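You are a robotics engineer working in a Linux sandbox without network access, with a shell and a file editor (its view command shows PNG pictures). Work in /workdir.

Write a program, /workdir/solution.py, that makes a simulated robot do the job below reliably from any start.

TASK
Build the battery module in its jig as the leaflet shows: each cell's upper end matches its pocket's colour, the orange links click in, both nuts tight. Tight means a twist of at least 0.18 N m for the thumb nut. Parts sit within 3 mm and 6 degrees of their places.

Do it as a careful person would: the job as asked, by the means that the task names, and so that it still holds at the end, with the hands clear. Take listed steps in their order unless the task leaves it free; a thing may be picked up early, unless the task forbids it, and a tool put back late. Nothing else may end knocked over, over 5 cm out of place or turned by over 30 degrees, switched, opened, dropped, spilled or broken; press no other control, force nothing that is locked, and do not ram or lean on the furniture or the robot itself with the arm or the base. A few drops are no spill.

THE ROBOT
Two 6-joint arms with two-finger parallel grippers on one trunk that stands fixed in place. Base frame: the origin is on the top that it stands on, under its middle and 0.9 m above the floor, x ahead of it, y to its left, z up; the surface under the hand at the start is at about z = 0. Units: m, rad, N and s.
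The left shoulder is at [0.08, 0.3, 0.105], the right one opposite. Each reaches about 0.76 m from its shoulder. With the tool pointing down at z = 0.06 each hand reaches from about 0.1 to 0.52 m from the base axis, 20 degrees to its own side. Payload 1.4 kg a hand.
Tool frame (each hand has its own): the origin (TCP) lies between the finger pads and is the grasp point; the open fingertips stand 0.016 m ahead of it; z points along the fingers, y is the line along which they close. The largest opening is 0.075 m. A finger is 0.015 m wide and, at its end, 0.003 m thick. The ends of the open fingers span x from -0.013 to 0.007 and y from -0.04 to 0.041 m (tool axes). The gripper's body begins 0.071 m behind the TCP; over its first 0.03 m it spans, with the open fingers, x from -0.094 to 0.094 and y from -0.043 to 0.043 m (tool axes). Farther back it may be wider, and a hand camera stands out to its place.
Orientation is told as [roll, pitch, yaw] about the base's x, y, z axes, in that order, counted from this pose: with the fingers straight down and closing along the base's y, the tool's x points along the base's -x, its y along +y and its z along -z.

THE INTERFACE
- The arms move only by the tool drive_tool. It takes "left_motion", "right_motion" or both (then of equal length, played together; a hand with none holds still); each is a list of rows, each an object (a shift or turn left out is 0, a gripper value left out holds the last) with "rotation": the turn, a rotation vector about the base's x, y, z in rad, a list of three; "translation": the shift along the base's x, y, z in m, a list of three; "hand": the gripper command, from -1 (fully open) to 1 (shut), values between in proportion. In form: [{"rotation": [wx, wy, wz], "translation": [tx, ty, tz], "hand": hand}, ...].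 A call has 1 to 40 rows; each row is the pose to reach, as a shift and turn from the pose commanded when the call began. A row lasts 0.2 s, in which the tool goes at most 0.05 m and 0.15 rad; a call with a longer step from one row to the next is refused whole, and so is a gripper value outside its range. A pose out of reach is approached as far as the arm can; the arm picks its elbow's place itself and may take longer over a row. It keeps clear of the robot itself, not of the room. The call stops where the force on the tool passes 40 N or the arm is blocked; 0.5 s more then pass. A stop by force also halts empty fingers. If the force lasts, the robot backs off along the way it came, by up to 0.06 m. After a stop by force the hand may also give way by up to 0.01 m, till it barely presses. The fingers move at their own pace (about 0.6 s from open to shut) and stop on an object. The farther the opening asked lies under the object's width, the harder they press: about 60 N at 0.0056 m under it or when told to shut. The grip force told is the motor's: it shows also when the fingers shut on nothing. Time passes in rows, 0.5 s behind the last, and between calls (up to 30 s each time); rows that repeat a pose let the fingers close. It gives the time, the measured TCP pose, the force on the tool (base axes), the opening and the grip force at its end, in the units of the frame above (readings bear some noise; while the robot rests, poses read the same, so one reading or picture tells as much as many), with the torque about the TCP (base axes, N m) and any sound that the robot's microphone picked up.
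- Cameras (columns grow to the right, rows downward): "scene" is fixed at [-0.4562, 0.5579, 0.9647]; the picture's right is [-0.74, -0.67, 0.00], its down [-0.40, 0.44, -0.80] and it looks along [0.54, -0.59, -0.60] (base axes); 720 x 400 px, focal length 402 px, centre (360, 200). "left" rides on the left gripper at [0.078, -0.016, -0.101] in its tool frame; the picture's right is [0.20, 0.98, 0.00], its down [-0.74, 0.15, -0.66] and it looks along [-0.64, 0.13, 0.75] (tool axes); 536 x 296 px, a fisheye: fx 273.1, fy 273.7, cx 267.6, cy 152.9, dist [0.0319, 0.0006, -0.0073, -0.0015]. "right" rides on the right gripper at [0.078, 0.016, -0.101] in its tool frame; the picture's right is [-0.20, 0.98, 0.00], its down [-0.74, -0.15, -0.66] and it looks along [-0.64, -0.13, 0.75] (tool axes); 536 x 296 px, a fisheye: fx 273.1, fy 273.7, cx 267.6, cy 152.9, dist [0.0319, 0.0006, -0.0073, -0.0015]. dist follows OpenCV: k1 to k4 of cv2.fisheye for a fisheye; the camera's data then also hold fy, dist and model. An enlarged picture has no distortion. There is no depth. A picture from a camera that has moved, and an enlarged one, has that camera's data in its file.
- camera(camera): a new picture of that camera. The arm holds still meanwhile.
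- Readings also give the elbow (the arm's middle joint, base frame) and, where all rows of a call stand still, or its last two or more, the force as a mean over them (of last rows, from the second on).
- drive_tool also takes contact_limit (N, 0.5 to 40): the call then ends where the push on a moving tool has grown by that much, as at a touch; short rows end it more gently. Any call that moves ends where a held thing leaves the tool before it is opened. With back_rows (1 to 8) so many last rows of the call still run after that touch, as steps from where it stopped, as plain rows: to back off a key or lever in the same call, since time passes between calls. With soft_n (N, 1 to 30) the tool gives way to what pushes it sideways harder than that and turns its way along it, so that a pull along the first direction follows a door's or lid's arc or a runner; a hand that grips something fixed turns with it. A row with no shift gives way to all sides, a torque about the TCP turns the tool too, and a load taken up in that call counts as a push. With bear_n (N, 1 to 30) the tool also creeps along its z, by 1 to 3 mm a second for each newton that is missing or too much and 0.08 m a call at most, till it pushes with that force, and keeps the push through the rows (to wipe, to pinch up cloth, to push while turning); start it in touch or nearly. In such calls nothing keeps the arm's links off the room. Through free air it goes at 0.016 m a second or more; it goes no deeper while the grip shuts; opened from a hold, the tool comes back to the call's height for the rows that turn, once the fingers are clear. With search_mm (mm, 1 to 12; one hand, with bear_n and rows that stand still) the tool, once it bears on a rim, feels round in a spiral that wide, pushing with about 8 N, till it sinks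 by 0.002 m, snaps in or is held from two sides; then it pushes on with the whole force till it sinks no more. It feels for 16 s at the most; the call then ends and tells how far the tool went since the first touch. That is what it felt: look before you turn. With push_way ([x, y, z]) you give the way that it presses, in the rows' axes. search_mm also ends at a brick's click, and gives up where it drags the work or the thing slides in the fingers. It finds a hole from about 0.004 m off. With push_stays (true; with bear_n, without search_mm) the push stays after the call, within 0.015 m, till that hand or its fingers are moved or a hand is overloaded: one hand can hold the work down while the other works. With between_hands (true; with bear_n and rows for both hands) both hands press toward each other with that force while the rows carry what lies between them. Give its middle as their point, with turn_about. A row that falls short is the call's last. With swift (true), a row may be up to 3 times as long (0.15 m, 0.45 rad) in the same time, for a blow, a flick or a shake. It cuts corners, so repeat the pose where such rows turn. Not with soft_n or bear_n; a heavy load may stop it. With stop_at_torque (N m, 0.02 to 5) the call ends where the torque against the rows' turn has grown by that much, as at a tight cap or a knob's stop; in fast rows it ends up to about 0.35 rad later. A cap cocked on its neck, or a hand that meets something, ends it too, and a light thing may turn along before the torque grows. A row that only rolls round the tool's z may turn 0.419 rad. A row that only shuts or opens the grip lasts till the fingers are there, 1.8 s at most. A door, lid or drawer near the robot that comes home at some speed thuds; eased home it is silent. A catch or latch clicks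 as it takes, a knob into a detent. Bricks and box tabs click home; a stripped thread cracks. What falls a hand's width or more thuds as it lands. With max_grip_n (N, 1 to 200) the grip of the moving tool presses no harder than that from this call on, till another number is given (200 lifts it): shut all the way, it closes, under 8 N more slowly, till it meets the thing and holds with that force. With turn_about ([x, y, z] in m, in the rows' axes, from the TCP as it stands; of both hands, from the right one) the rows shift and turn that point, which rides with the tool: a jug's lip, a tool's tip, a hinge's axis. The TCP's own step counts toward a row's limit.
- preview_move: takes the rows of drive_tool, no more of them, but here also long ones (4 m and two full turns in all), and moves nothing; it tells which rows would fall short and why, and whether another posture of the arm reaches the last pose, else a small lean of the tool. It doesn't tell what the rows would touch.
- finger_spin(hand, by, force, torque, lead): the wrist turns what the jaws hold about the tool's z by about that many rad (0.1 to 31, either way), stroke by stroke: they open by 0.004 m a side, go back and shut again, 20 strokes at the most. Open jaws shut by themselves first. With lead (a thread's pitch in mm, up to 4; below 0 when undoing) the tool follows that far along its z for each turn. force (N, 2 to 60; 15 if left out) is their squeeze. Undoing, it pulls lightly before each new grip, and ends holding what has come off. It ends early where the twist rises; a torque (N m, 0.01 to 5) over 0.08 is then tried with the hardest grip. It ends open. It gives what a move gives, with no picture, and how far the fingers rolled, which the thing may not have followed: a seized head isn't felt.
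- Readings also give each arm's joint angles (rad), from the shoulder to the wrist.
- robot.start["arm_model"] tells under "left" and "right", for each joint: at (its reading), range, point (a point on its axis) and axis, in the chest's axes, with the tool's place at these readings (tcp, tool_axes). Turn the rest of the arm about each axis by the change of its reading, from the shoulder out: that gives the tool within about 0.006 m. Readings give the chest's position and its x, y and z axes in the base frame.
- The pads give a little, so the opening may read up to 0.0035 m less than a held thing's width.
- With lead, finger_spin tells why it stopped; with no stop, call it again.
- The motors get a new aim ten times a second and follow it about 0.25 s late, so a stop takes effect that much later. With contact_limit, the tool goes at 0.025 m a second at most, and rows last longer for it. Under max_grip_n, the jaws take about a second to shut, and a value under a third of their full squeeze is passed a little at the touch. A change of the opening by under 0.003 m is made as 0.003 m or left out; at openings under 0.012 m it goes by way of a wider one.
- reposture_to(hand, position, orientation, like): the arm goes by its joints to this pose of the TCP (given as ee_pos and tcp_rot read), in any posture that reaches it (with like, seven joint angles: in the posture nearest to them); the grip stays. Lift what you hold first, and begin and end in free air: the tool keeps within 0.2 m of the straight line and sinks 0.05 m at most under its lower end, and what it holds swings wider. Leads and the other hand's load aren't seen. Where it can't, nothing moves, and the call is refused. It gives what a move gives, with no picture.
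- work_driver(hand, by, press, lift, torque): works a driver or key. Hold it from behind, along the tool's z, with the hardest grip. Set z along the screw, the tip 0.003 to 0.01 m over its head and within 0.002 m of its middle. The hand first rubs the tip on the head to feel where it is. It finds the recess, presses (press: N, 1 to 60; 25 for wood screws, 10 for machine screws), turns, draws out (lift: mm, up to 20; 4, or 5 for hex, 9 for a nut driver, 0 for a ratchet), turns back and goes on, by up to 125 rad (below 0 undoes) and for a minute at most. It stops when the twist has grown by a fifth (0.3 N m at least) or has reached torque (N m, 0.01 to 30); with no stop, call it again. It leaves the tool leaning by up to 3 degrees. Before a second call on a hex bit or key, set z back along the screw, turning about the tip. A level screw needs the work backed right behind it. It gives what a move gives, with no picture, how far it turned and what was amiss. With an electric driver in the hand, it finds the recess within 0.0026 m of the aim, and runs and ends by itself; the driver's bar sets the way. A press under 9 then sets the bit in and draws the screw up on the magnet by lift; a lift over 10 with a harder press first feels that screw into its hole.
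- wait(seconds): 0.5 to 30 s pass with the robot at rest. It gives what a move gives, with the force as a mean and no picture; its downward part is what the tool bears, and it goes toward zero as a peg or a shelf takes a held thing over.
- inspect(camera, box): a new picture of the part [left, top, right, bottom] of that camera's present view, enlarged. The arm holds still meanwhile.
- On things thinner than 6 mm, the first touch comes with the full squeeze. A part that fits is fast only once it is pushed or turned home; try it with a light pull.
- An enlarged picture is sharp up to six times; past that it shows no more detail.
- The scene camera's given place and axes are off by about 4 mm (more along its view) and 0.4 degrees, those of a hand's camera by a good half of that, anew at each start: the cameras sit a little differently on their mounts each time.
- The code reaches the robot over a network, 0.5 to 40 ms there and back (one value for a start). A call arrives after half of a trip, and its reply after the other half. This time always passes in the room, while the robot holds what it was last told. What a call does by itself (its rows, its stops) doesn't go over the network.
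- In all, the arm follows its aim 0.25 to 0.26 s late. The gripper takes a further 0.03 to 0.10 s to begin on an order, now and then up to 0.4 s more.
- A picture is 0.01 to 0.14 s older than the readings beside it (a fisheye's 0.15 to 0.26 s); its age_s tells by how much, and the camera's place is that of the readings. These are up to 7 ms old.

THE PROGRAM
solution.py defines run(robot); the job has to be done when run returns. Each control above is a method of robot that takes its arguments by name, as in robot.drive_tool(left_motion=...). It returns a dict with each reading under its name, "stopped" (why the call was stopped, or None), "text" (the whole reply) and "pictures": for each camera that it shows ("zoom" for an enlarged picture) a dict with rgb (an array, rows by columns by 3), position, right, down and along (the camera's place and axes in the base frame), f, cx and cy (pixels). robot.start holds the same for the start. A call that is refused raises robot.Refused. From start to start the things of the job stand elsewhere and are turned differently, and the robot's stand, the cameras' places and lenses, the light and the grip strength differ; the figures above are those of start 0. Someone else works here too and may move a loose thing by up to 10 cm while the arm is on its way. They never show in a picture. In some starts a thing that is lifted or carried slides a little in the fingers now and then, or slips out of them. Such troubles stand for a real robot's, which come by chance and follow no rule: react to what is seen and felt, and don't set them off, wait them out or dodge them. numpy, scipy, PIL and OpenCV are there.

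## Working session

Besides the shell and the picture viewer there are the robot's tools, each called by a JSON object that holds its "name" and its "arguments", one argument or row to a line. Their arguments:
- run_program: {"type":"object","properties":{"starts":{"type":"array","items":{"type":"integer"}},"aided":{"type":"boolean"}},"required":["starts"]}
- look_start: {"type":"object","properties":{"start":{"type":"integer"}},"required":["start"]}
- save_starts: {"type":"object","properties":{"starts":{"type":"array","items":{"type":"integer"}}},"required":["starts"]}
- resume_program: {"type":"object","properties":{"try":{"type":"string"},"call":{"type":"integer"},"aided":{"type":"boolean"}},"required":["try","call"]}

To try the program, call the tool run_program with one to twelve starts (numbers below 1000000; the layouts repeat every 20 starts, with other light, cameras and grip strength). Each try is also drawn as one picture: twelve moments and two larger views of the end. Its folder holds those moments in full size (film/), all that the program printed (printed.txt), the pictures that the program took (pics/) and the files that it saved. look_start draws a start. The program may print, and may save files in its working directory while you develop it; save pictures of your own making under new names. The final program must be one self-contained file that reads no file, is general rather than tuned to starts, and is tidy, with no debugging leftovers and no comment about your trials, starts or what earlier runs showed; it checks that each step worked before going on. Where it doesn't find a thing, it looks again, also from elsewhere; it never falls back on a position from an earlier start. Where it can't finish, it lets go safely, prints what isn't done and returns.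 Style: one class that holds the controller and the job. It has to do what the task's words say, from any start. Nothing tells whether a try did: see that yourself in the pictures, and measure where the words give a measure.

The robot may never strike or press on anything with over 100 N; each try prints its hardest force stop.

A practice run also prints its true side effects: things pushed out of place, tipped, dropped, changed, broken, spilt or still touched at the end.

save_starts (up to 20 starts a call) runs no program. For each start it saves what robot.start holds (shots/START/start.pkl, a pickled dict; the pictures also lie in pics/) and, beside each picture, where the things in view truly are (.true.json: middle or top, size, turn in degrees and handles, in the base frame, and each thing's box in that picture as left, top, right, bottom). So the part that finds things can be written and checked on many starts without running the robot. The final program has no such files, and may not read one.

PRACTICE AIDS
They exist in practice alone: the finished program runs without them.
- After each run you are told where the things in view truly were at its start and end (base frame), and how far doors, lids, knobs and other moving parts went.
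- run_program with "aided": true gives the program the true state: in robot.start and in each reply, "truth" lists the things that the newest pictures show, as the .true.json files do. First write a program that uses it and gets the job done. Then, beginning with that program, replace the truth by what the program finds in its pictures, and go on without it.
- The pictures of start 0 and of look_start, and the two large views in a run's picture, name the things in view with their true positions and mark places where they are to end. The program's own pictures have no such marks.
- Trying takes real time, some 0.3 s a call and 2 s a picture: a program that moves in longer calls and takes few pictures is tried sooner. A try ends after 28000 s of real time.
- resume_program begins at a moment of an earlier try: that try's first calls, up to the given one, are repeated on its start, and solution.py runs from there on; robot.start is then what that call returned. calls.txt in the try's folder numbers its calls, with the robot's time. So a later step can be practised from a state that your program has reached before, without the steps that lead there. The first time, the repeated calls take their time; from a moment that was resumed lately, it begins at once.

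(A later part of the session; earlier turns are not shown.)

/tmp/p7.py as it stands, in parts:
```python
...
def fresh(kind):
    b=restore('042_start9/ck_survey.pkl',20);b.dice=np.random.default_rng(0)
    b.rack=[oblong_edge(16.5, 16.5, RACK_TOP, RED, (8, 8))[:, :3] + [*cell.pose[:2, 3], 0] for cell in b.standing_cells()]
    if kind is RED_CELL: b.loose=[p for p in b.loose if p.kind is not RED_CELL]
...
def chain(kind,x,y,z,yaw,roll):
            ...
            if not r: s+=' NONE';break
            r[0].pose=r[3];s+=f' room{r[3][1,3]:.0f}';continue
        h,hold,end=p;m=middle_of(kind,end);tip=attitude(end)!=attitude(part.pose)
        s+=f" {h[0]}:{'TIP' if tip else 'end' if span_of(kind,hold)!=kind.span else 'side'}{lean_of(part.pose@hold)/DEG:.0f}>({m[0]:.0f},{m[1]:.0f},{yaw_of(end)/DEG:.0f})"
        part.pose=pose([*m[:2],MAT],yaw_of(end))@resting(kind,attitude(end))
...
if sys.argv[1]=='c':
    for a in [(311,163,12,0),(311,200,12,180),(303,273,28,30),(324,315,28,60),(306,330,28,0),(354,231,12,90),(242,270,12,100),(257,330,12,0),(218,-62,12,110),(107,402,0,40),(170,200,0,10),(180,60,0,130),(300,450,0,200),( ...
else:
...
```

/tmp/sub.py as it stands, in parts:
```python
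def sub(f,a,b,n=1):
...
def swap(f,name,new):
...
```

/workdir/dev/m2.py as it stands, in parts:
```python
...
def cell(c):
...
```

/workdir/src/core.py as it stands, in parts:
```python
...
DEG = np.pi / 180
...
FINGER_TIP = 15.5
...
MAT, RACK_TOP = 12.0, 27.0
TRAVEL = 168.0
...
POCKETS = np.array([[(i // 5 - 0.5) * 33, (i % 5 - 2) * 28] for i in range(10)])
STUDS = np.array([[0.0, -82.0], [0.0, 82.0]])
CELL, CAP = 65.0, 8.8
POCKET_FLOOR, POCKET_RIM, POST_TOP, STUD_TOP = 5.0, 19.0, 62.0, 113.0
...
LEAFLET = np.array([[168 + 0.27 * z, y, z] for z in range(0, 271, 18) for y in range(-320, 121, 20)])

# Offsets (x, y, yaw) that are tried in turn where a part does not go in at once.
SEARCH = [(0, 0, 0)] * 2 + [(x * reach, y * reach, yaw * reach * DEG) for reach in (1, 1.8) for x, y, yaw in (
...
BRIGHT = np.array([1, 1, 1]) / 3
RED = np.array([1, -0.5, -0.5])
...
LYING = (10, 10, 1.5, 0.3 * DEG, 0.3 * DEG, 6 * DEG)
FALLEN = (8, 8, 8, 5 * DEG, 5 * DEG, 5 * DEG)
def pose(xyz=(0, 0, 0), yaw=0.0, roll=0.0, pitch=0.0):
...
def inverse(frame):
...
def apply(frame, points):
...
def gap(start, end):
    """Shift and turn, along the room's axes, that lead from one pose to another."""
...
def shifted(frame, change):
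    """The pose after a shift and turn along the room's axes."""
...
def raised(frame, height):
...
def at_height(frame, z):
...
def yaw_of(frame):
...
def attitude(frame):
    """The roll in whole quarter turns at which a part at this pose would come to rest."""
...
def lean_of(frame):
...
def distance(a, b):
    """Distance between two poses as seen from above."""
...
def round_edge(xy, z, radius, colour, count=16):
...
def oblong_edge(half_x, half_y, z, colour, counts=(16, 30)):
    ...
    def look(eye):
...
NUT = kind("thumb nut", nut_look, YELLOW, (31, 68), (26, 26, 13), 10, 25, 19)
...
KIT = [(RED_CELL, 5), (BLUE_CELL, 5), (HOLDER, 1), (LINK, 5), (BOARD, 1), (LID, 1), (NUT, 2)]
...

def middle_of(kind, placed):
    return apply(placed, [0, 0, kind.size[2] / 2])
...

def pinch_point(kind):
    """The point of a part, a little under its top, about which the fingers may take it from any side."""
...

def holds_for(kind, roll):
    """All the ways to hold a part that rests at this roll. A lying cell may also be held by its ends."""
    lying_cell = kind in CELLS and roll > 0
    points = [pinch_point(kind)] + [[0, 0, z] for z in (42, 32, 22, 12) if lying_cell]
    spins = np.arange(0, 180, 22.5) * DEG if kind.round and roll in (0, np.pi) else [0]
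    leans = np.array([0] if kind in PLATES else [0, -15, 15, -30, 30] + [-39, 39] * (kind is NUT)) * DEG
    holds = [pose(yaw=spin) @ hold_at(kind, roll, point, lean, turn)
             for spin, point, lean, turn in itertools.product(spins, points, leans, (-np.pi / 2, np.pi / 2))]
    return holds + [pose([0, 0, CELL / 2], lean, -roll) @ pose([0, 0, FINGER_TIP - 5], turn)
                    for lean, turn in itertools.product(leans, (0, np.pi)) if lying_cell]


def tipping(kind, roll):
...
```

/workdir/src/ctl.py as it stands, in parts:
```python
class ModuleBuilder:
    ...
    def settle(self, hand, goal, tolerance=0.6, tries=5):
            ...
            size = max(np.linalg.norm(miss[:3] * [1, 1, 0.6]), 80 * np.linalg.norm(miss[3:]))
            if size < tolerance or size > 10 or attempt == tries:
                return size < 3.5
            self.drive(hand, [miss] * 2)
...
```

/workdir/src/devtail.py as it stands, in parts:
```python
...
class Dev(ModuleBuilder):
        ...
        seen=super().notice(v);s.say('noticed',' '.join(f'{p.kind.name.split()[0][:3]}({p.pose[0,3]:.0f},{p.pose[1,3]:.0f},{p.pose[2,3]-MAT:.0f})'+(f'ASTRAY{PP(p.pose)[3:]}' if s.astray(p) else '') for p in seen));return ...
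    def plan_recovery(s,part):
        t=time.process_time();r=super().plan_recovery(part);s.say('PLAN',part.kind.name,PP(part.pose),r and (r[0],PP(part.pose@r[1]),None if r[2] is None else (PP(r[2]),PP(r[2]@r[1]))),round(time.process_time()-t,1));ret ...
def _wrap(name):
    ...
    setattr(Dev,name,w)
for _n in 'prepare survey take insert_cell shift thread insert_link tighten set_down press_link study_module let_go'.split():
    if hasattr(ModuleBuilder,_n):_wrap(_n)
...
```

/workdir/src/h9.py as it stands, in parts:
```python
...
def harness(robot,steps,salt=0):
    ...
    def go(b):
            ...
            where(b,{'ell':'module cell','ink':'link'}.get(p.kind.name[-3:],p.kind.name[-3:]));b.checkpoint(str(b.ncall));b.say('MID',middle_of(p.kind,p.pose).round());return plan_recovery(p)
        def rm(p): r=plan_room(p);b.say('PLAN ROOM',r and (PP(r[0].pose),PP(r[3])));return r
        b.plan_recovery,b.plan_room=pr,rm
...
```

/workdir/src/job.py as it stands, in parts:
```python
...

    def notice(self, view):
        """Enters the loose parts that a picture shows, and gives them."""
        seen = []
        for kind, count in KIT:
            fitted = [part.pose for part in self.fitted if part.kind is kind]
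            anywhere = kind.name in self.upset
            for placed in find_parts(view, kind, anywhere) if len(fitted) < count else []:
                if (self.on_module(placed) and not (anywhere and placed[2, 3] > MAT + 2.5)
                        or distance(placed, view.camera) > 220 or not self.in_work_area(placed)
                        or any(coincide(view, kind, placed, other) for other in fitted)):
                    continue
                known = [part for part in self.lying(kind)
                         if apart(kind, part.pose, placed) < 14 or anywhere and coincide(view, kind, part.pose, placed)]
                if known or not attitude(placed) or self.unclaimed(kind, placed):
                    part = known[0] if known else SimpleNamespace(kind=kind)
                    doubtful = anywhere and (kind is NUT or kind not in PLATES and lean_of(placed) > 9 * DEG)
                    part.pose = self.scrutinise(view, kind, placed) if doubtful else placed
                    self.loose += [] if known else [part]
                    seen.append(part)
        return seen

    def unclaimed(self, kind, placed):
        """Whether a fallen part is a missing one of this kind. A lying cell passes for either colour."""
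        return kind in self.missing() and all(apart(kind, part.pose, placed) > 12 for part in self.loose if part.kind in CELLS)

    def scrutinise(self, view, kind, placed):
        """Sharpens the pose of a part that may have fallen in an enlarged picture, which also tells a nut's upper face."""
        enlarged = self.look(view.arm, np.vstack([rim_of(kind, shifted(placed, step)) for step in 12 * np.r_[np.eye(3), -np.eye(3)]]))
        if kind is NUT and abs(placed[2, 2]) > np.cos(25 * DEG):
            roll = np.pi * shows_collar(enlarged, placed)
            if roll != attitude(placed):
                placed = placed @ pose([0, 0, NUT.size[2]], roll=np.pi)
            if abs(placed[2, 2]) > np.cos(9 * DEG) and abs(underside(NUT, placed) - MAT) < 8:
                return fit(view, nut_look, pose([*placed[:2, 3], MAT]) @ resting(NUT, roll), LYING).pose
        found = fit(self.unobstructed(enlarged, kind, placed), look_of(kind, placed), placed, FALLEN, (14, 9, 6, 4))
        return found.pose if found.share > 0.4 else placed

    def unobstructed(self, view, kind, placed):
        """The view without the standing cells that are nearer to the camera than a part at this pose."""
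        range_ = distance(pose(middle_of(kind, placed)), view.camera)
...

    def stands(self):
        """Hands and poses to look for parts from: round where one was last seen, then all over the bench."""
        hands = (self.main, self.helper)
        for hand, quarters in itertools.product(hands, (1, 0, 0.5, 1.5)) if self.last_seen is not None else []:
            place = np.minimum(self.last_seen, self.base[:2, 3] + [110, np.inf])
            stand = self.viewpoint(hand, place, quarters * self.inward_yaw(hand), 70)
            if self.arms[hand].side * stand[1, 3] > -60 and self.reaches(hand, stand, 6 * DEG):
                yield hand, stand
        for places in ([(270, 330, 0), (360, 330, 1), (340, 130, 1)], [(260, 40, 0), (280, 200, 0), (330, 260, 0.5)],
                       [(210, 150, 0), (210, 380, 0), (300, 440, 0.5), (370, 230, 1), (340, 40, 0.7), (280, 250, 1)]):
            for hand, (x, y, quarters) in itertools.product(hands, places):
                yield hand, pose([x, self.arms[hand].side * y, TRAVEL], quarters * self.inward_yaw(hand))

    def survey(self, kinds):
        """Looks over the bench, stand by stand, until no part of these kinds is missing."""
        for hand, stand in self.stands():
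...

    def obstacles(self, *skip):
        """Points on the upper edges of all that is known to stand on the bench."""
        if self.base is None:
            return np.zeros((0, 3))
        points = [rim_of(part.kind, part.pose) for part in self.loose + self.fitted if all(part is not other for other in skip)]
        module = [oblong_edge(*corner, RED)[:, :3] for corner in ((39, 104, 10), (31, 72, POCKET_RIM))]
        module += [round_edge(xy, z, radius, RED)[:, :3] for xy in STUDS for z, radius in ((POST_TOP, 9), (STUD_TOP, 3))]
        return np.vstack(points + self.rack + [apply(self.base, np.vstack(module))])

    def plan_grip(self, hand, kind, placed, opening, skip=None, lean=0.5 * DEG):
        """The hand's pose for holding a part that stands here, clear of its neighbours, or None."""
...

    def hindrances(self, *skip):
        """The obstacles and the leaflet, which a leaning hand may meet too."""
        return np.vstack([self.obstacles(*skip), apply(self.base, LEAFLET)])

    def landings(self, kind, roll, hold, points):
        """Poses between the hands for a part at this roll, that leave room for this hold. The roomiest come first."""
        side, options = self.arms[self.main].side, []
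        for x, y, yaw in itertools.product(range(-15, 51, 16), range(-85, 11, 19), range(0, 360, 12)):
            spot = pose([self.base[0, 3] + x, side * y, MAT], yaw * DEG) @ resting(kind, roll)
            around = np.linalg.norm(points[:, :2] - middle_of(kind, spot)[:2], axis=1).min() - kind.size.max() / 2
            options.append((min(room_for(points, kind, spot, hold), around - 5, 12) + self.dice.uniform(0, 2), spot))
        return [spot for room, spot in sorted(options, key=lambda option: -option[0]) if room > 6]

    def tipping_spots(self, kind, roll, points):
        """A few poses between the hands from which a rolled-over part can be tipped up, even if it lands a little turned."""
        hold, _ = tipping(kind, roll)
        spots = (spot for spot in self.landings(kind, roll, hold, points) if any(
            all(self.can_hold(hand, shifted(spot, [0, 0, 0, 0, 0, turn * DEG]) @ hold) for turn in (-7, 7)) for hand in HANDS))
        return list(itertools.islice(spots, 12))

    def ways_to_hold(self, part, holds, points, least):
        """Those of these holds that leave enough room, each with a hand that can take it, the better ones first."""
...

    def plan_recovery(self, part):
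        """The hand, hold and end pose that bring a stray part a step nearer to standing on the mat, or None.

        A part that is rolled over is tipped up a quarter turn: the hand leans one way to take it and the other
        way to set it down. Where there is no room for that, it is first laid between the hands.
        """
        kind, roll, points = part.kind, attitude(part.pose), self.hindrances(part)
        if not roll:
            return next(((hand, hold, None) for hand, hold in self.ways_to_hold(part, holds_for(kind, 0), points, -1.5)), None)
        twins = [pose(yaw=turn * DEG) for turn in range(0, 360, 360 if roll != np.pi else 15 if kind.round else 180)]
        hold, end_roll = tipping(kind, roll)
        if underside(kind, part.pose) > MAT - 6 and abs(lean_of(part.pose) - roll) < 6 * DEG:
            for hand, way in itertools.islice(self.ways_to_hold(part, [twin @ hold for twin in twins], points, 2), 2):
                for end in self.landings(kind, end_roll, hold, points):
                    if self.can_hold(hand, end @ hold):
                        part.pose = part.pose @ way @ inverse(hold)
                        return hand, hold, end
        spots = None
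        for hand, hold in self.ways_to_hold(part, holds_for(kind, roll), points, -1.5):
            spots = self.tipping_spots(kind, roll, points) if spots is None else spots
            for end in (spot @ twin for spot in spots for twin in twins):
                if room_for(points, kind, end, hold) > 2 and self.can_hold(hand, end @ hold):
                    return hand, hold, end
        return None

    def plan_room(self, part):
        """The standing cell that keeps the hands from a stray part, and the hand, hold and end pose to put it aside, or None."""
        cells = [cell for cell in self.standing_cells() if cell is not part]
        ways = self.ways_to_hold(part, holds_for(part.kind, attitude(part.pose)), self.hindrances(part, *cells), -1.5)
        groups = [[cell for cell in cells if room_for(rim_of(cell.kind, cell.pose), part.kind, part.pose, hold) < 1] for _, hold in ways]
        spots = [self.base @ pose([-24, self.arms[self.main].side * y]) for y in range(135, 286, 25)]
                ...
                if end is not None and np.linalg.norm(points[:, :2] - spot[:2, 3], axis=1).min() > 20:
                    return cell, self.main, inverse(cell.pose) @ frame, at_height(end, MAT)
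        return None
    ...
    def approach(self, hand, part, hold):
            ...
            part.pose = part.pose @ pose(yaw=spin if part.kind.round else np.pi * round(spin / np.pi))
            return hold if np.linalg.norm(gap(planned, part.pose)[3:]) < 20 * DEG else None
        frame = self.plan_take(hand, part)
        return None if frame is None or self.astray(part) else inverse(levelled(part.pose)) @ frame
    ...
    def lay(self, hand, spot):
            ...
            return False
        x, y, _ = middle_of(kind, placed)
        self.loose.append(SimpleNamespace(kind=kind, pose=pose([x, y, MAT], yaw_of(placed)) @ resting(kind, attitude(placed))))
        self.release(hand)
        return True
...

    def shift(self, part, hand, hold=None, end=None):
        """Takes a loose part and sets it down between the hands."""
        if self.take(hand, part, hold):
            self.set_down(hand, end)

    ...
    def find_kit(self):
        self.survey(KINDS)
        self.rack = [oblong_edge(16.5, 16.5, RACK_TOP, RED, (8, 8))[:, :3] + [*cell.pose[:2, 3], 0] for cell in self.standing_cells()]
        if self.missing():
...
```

View /tmp/m.png

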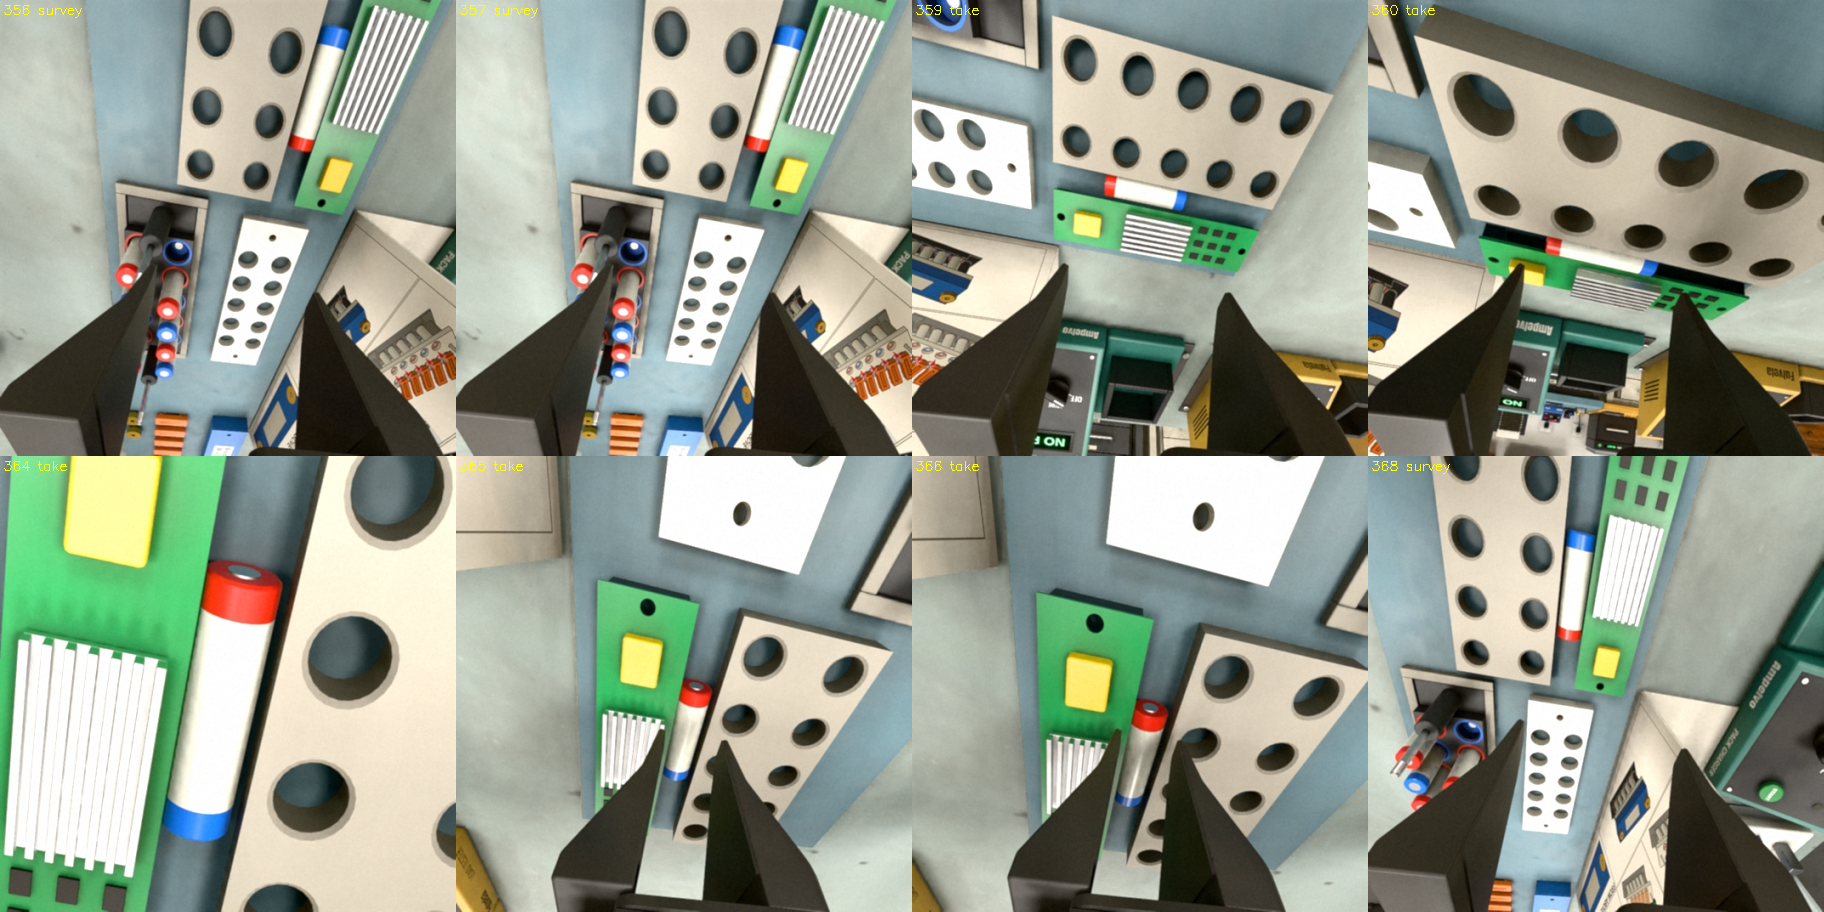

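```bash
cd /workdir/src; python3 - <<'E'
exec(open('/tmp/sub.py').read())
sub('core.py','''def middle_of(kind, placed):''','''def slab(half_x, half_y, z):
    """Points all over a level oblong."""
    sides = [np.linspace(-half, half, int(half / 2) + 2) for half in (half_x, half_y)]
    return np.stack(np.meshgrid(*sides, z), axis=-1).reshape(-1, 3)


def body_of(kind, placed):
    """Points on all of a part that a hand may meet."""
    _, half_y, height = kind.size * [0.5, 0.5, 1]
    if kind.round:
        return apply(placed, np.vstack([round_edge([0, 0], z, half_y, BRIGHT)[:, :3] for z in np.linspace(0, height, 7)]))
    return apply(placed, np.vstack([slab(kind.span / 2, half_y, height), oblong_edge(*kind.size[:2] / 2, kind.face, BRIGHT)[:, :3],
                                    oblong_edge(*kind.size[:2] / 2, 0, BRIGHT)[:, :3]]))


def middle_of(kind, placed):''')
swap('core.py','holds_for','''
def holds_for(kind, roll):
    """The ways to hold a part that rests at this roll. A lying cell may also be held by its ends."""
    lying_cell = kind in CELLS and roll > 0
    points = [pinch_point(kind)] + [[0, 0, z] for z in (42, 32, 22, 12) if lying_cell]
    spins = np.arange(0, 180, 22.5) * DEG if kind.round and roll in (0, np.pi) else [0]
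    leans = np.array([0] if kind in PLATES else [0, -15, 15, -30, 30] + [-39, 39] * (kind is NUT)) * DEG
    holds = [pose(yaw=spin) @ hold_at(kind, roll, point, lean, turn)
             for spin, point, lean, turn in itertools.product(spins, points, leans, (-np.pi / 2, np.pi / 2))]
    return holds + [pose([0, 0, CELL / 2], lean, -roll) @ pose([0, 0, FINGER_TIP - 5], turn)
                    for lean, turn in itertools.product(leans, (0, np.pi)) if lying_cell]
''')
swap('job.py','obstacles','''
    def obstacles(self, *skip):
        """Points on all that is known to stand on the bench, but for these parts."""
        if self.base is None:
            return np.zeros((0, 3))
        points = [body_of(part.kind, part.pose) for part in self.loose + self.fitted if all(part is not other for other in skip)]
        module = [slab(39, 104, 10), slab(31, 72, POCKET_RIM)]
        module += [round_edge(xy, z, 3 if z > POST_TOP else 9, RED)[:, :3] for xy in STUDS for z in np.linspace(11, STUD_TOP, 7)]
        return np.vstack(points + self.rack + [apply(self.base, np.vstack(module))])
''')
swap('job.py','hindrances','''
    def hindrances(self, *skip):
        """The obstacles, the leaflet and the arms' own feet, which a hand may meet on its way to a stray part."""
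        feet = [round_edge(arm.pivots[0, :2], z, 55, RED)[:, :3] for arm in self.arms.values() for z in range(0, 200, 25)]
        return np.vstack([self.obstacles(*skip), apply(self.base, LEAFLET), *feet])
''')
sub('job.py','self.rack = [oblong_edge(16.5, 16.5, RACK_TOP, RED, (8, 8))[:, :3] + [*cell.pose[:2, 3], 0] for cell in self.standing_cells()]',
 'self.rack = [slab(16, 18, RACK_TOP) + [*cell.pose[:2, 3], 0] for cell in self.standing_cells()]')
swap('job.py','stands','''
    def stands(self):
        """Hands and poses to look for parts from, all over the bench. Once one is lost, those round its last place come first."""
        hands = (self.main, self.helper)
        stands = [(hand, pose([x, self.arms[hand].side * y, TRAVEL], quarters * self.inward_yaw(hand)))
                  for places in STANDS for hand in hands for x, y, quarters in places]
        if self.last_seen is None:
            return stands
        place = np.clip(self.last_seen, self.base[:2, 3] - [50, np.inf], self.base[:2, 3] + [110, np.inf])
        for hand, quarters in itertools.product(hands, (1, 0, 0.5, 1.4)):
            stand = self.viewpoint(hand, place, quarters * self.inward_yaw(hand), 70)
            if self.arms[hand].side * stand[1, 3] > -60 and self.reaches(hand, stand, 6 * DEG):
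                stands.append((hand, stand))
        return sorted(stands, key=lambda stand: distance(stand[1], pose(place)) + 250 * (self.arms[stand[0]].side * place[1] < 0))
''')
sub('core.py','''# Offsets (x, y, yaw) that''','''# Rounds of stands for looking over one hand's side of the bench: x, y, and the inward yaw in quarter turns.
STANDS = [[(270, 330, 0), (360, 330, 1), (340, 130, 1)], [(260, 40, 0), (280, 200, 0), (330, 260, 0.5)],
          [(140, 20, 1), (170, 140, 1), (215, 150, 0), (210, 290, 1), (210, 430, 0.6), (300, 440, 0.5), (370, 230, 1),
           (340, 40, 0.7), (280, 250, 1)]]

# Offsets (x, y, yaw) that''')
swap('job.py','notice','''
    def notice(self, view):
        """Enters the loose parts that a picture shows, and gives them."""
        seen = []
        for kind, count in KIT:
            fitted = [part.pose for part in self.fitted if part.kind is kind]
            anywhere = kind.name in self.upset
            for placed in find_parts(view, kind, anywhere) if len(fitted) < count else []:
                if self.on_module(placed) and not (anywhere and placed[2, 3] > MAT + 2.5):
                    placed = self.in_pocket(view, kind, placed) if anywhere and kind in CELLS else None
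                if (placed is None or distance(placed, view.camera) > 220 or not self.in_work_area(placed)
                        or any(coincide(view, kind, placed, other) for other in fitted)):
                    continue
                known = [part for part in self.lying(kind)
                         if apart(kind, part.pose, placed) < 14 or anywhere and coincide(view, kind, part.pose, placed)]
                if known or not attitude(placed) or self.unclaimed(kind, placed):
                    part = known[0] if known else SimpleNamespace(kind=kind)
                    doubtful = anywhere and (kind is NUT or kind not in PLATES and lean_of(placed) > 9 * DEG)
                    part.pose = self.scrutinise(view, kind, placed) if doubtful else placed
                    self.loose += [] if known else [part]
                    seen.append(part)
        return seen

    def in_pocket(self, view, kind, placed):
        """The pose of a cell that shows in the pocket nearest to this place, or None."""
        seat = min((self.base @ pose([*xy, POCKET_FLOOR]) for xy in POCKETS), key=lambda seat: distance(seat, placed))
        found = fit(view, kind.look, seat, LYING)
        return found.pose if found.whole > 0.8 and distance(found.pose, seat) < 5 else None
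''')
swap('job.py','scrutinise','''
    def scrutinise(self, view, kind, placed):
        """Sharpens the pose of a part that may have fallen in an enlarged picture, which also tells a nut's upper face."""
        enlarged = self.look(view.arm, np.vstack([rim_of(kind, shifted(placed, step)) for step in 8 * np.r_[np.eye(3), -np.eye(3)]]))
        if kind is NUT and abs(placed[2, 2]) > np.cos(25 * DEG):
            if shows_collar(enlarged, placed) != bool(attitude(placed)):
                placed = placed @ pose([0, 0, NUT.size[2]], roll=np.pi)
        if not on_mat(kind, placed) or abs(placed[2, 2]) < 0.5:
            found = fit(self.unobstructed(enlarged, kind, placed), look_of(kind, placed), placed, FALLEN, (14, 9, 6, 4))
            placed = found.pose if found.share > 0.4 else placed
        if on_mat(kind, placed):
            return fit(self.unobstructed(view, kind, placed), look_of(kind, placed), laid(kind, placed), LYING).pose
        return placed
''')
sub('core.py','''def pinch_point(kind):''','''def laid(kind, placed):
    """The pose in which a part that is about at this one would rest on the mat."""
    return pose([*middle_of(kind, placed)[:2], MAT], yaw_of(placed)) @ resting(kind, attitude(placed))


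def on_mat(kind, placed):
    """Whether a part at this pose, upright or not, seems to rest on the mat."""
    miss = gap(placed, laid(kind, placed))
    return abs(underside(kind, placed) - MAT) < 7 and np.linalg.norm(miss[3:]) < (10 if kind is NUT else 6) * DEG


def pinch_point(kind):''')
sub('job.py','''        x, y, _ = middle_of(kind, placed)
        self.loose.append(SimpleNamespace(kind=kind, pose=pose([x, y, MAT], yaw_of(placed)) @ resting(kind, attitude(placed))))
''','''        self.loose.append(SimpleNamespace(kind=kind, pose=laid(kind, placed)))
''')
swap('job.py','landings','''
    def landings(self, kind, roll, hold, points):
        """Poses between the hands for a part at this roll that leave room for this hold. The roomiest come first."""
        side, options = self.arms[self.main].side, []
        points = points[np.linalg.norm(points[:, :2] - [self.base[0, 3], 0], axis=1) < 280]
        for x, y, yaw in itertools.product(range(-15, 51, 16), range(-85, 11, 19), range(0, 360, 12)):
            spot = pose([self.base[0, 3] + x, side * y, MAT], yaw * DEG) @ resting(kind, roll)
            around = np.linalg.norm(points[:, :2] - middle_of(kind, spot)[:2], axis=1).min() - kind.size.max() / 2
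            options.append((min(room_for(points, kind, spot, hold), around, 16), spot))
        options.sort(key=lambda option: self.dice.uniform(0, 2) - option[0])
        return [spot for room, spot in options if room > 7]
''')
swap('job.py','ways_to_hold','''
    def ways_to_hold(self, part, holds, points, least, depths=(0,)):
        """Those of these holds, or shallower ones, that leave enough room, each with a hand for it. The better come first."""
        options = []
        for hold, depth in itertools.product(holds, depths):
            hold = hold @ pose([0, 0, -depth])
            room, lean = room_for(points, part.kind, part.pose, hold), lean_of(part.pose @ hold)
            if room > least and lean < 44 * DEG:
                options.append((4 * lean - min(room, 4) - depth + self.dice.uniform(0, 2), hold))
        for (_, hold), hand in itertools.product(sorted(options, key=lambda option: option[0]), (self.main, self.helper)):
            if self.can_hold(hand, part.pose @ hold):
                yield hand, hold
''')
swap('job.py','plan_recovery','''
    def plan_recovery(self, part):
        """The hand, hold and end poses that bring a stray part a step nearer to standing on the mat, or None.

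        A part that is rolled over is tipped up a quarter turn: the hand leans one way to take it and the other
        way to set it down. Where there is no room for that, it is first laid between the hands.
        """
        kind, roll, points = part.kind, attitude(part.pose), self.hindrances(part)
        ways = self.ways_to_hold(part, holds_for(kind, roll), points, -1.5, (0, -3.5, -7) if kind in CELLS else (0,))
        if not roll:
            return next(ways, None)
        twins = [pose(yaw=turn * DEG) for turn in range(0, 360, 360 if roll != np.pi else 15 if kind.round else 180)]
        hold, end_roll = tipping(kind, roll)
        if underside(kind, part.pose) > MAT - 6 and abs(lean_of(part.pose) - roll) < 6 * DEG:
            for hand, way in itertools.islice(self.ways_to_hold(part, [twin @ hold for twin in twins], points, 4), 2):
                ends = self.reachable(hand, hold, self.landings(kind, end_roll, hold, points))
                if ends:
                    part.pose = part.pose @ way @ inverse(hold)
                    return hand, hold, ends
        spots = [spot @ twin for spot in self.tipping_spots(kind, roll, points) for twin in twins]
        for hand, hold in ways:
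            ends = self.reachable(hand, hold, (spot for spot in spots if room_for(points, kind, spot, hold) > 7))
            if ends:
                return hand, hold, ends
        return None

    def reachable(self, hand, hold, spots):
        """The first few of these poses to which a hand can bring a part in this hold."""
        return list(itertools.islice((spot for spot in spots if self.can_hold(hand, spot @ hold)), 4))
''')
sub('job.py','return list(itertools.islice(spots, 12))','return list(itertools.islice(spots, 20))')
sub('job.py','''self.hindrances(part, *cells), -1.5)''','''self.hindrances(part, *cells), -1.5, (0, -3.5))''')
sub('job.py','''inverse(cell.pose) @ frame, at_height(end, MAT)''','''inverse(cell.pose) @ frame, [at_height(end, MAT)]''')
sub('job.py','''hand, hold and end pose to put it aside''','''hand, hold and end poses to put it aside''')
swap('job.py','set_down','''
    def set_down(self, hand, ends=()):
        """Sets the held part down on the mat: at one of the given poses, or else upright where both hands reach it."""
        held = self.arms[hand].held
        held.turn = self.inward_yaw(hand) * (held.kind.round and not ends)
        spot = ends[0] if ends else self.free_spot(held.kind)
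        for attempt in range(1, 6):
            self.travel(hand, self.carrying(hand, raised(spot, 45)))
            view = self.look(hand)
            self.gauge(hand, view)
            self.notice(without(view, rim_of(held.kind, self.held_pose(hand))))
            planned, spot = spot, spot if ends else self.free_spot(held.kind, spot)
            if np.allclose(planned, spot) and self.lay(hand, spot):
                return
            spot = ends[attempt % len(ends)] if ends else spot
        raise RuntimeError(f"the {held.kind.name} cannot be set down")
''')
sub('job.py','''    def shift(self, part, hand, hold=None, end=None):''','''    def shift(self, part, hand, hold=None, ends=()):''')
sub('job.py','''            self.set_down(hand, end)''','''            self.set_down(hand, ends)''')
sub('job.py','''            return hold if np.linalg.norm(gap(planned, part.pose)[3:]) < 20 * DEG else None
''','''            clear = room_for(self.hindrances(part), part.kind, part.pose, hold) > -3
            return hold if clear and np.linalg.norm(gap(planned, part.pose)[3:]) < 20 * DEG else None
''')
sub('ctl.py','''            if size < tolerance or size > 10 or attempt == tries:
''','''            pressing = np.linalg.norm(gap(self.read_pose(hand), self.arms[hand].aim)[:3]) > 14
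            if size < tolerance or size > 10 or pressing or attempt == tries:
''')
sub('devtail.py',"None if r[2] is None else (PP(r[2]),PP(r[2]@r[1])))","r[2:] and (PP(r[2][0]),PP(r[2][0]@r[1]),len(r[2])))")
sub('h9.py',"PP(r[3])","PP(r[3][0])")
E
python3 - <<'E'
s=open('/tmp/p7.py').read()
s=s.replace("b.rack=[oblong_edge(16.5, 16.5, RACK_TOP, RED, (8, 8))[:, :3] +","b.rack=[slab(16,18,RACK_TOP) +").replace("r[0].pose=r[3];s+=f' room{r[3][1,3]:.0f}'","r[0].pose=r[3][0];s+=f' room{r[3][0][1,3]:.0f}'").replace("h,hold,end=p;","h,hold,(end,*_)=p;").replace("{lean_of(part.pose@hold)/DEG:.0f}>","{lean_of(part.pose@hold)/DEG:.0f}z{(part.pose@hold)[2,3]-z:.0f}>")
s=s.replace("(400,230,12,90)]","(400,230,12,90),(354,314,12,0),(305,100,12,0),(317,60,12,180),(266,98,31,25),(73,20,0,10),(150,330,0,60)]")
open('/tmp/p7.py','w').write(s)
E
cd ..; (python3 /tmp/p7.py c > /tmp/c.txt 2>&1 & python3 /tmp/p7.py n > /tmp/n.txt 2>&1; wait); cat /tmp/c.txt; grep -c OK /tmp/n.txt; grep -v OK /tmp/n.txt; tail -8 /tmp/n.txt | head -3
```

```text
red  311 163 12 0  NONE 2s
red  311 200 12 180  NONE 2s
red  303 273 28 30  room412 l:side0z19>(256,-47,-60) l:TIP35z2>(272,-47,72) OK 5s
red  324 315 28 60  l:side0z19>(272,-28,-72) l:TIP35z2>(256,-28,84) OK 2s
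red  306 330 28 0  room262 l:end15z19>(240,-66,-120) r:TIP35z2>(304,-66,96) OK 5s
red  354 231 12 90  room412 l:end15z26>(240,-66,-132) r:TIP35z18>(304,-66,96) OK 5s
red  242 270 12 100  room412 l:side0z19>(256,-28,-60) l:TIP35z18>(272,-47,72) OK 4s
red  257 330 12 0  room262 l:end15z19>(304,-66,-108) r:TIP35z18>(304,-47,72) OK 4s
red  218 -62 12 110  l:side0z19>(240,-28,-96) r:TIP35z18>(256,-47,60) OK 2s
red  107 402 0 40  l:side0z19>(240,-28,-108) r:TIP35z30>(256,-66,60) OK 2s
red  170 200 0 10  l:side15z18>(272,-28,-72) l:TIP35z30>(256,-66,60) OK 2s
red  180 60 0 130  l:side0z19>(272,-28,-72) l:TIP35z30>(272,-47,96) OK 2s
red  300 450 0 200  l:side0z19>(272,-28,-72) l:TIP35z30>(240,-66,72) OK 2s
red  256 127 31 20  l:end15z23>(240,-47,-108) r:TIP35z-1>(272,-66,72) OK 2s
red  356 127 24 70  l:side0z18>(272,-28,-72) l:TIP35z6>(288,-66,84) OK 2s
red  400 230 12 90  NONE 2s
red  354 314 12 0  room262 room262 l:end0z27>(304,-66,-108) r:TIP35z18>(288,-66,96) OK 5s
red  305 100 12 0  l:side0z26>(272,-28,-72) l:TIP35z18>(256,-66,48) OK 2s
red  317 60 12 180  NONE 1s
red  266 98 31 25  l:end15z23>(240,-47,-108) r:TIP35z-1>(272,-66,84) OK 2s
red  73 20 0 10  r:side0z19>(240,-28,-108) r:TIP35z30>(256,-47,72) OK 2s
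red  150 330 0 60  room262 room262 room262 room262 room262 room262 room262 10s
16
link 320 100 12 140  NONE 2s
link 320 100 12 140  NONE 2s
link 250 -30 12 0  r:side15z22>(240,-66,-96) r:TIP33z20>(256,-47,120) OK 3s
link 250 -30 12 0  r:side15z18>(240,-66,-96) r:TIP33z18>(256,-47,120) l:side0z22>(240,-47,-72) l:TIP33z20>(240,-66,120) OK 5s
link 300 -80 12 70  r:side0z22>(288,-47,-96) r:TIP33z20>(256,-47,72) OK 2s
```

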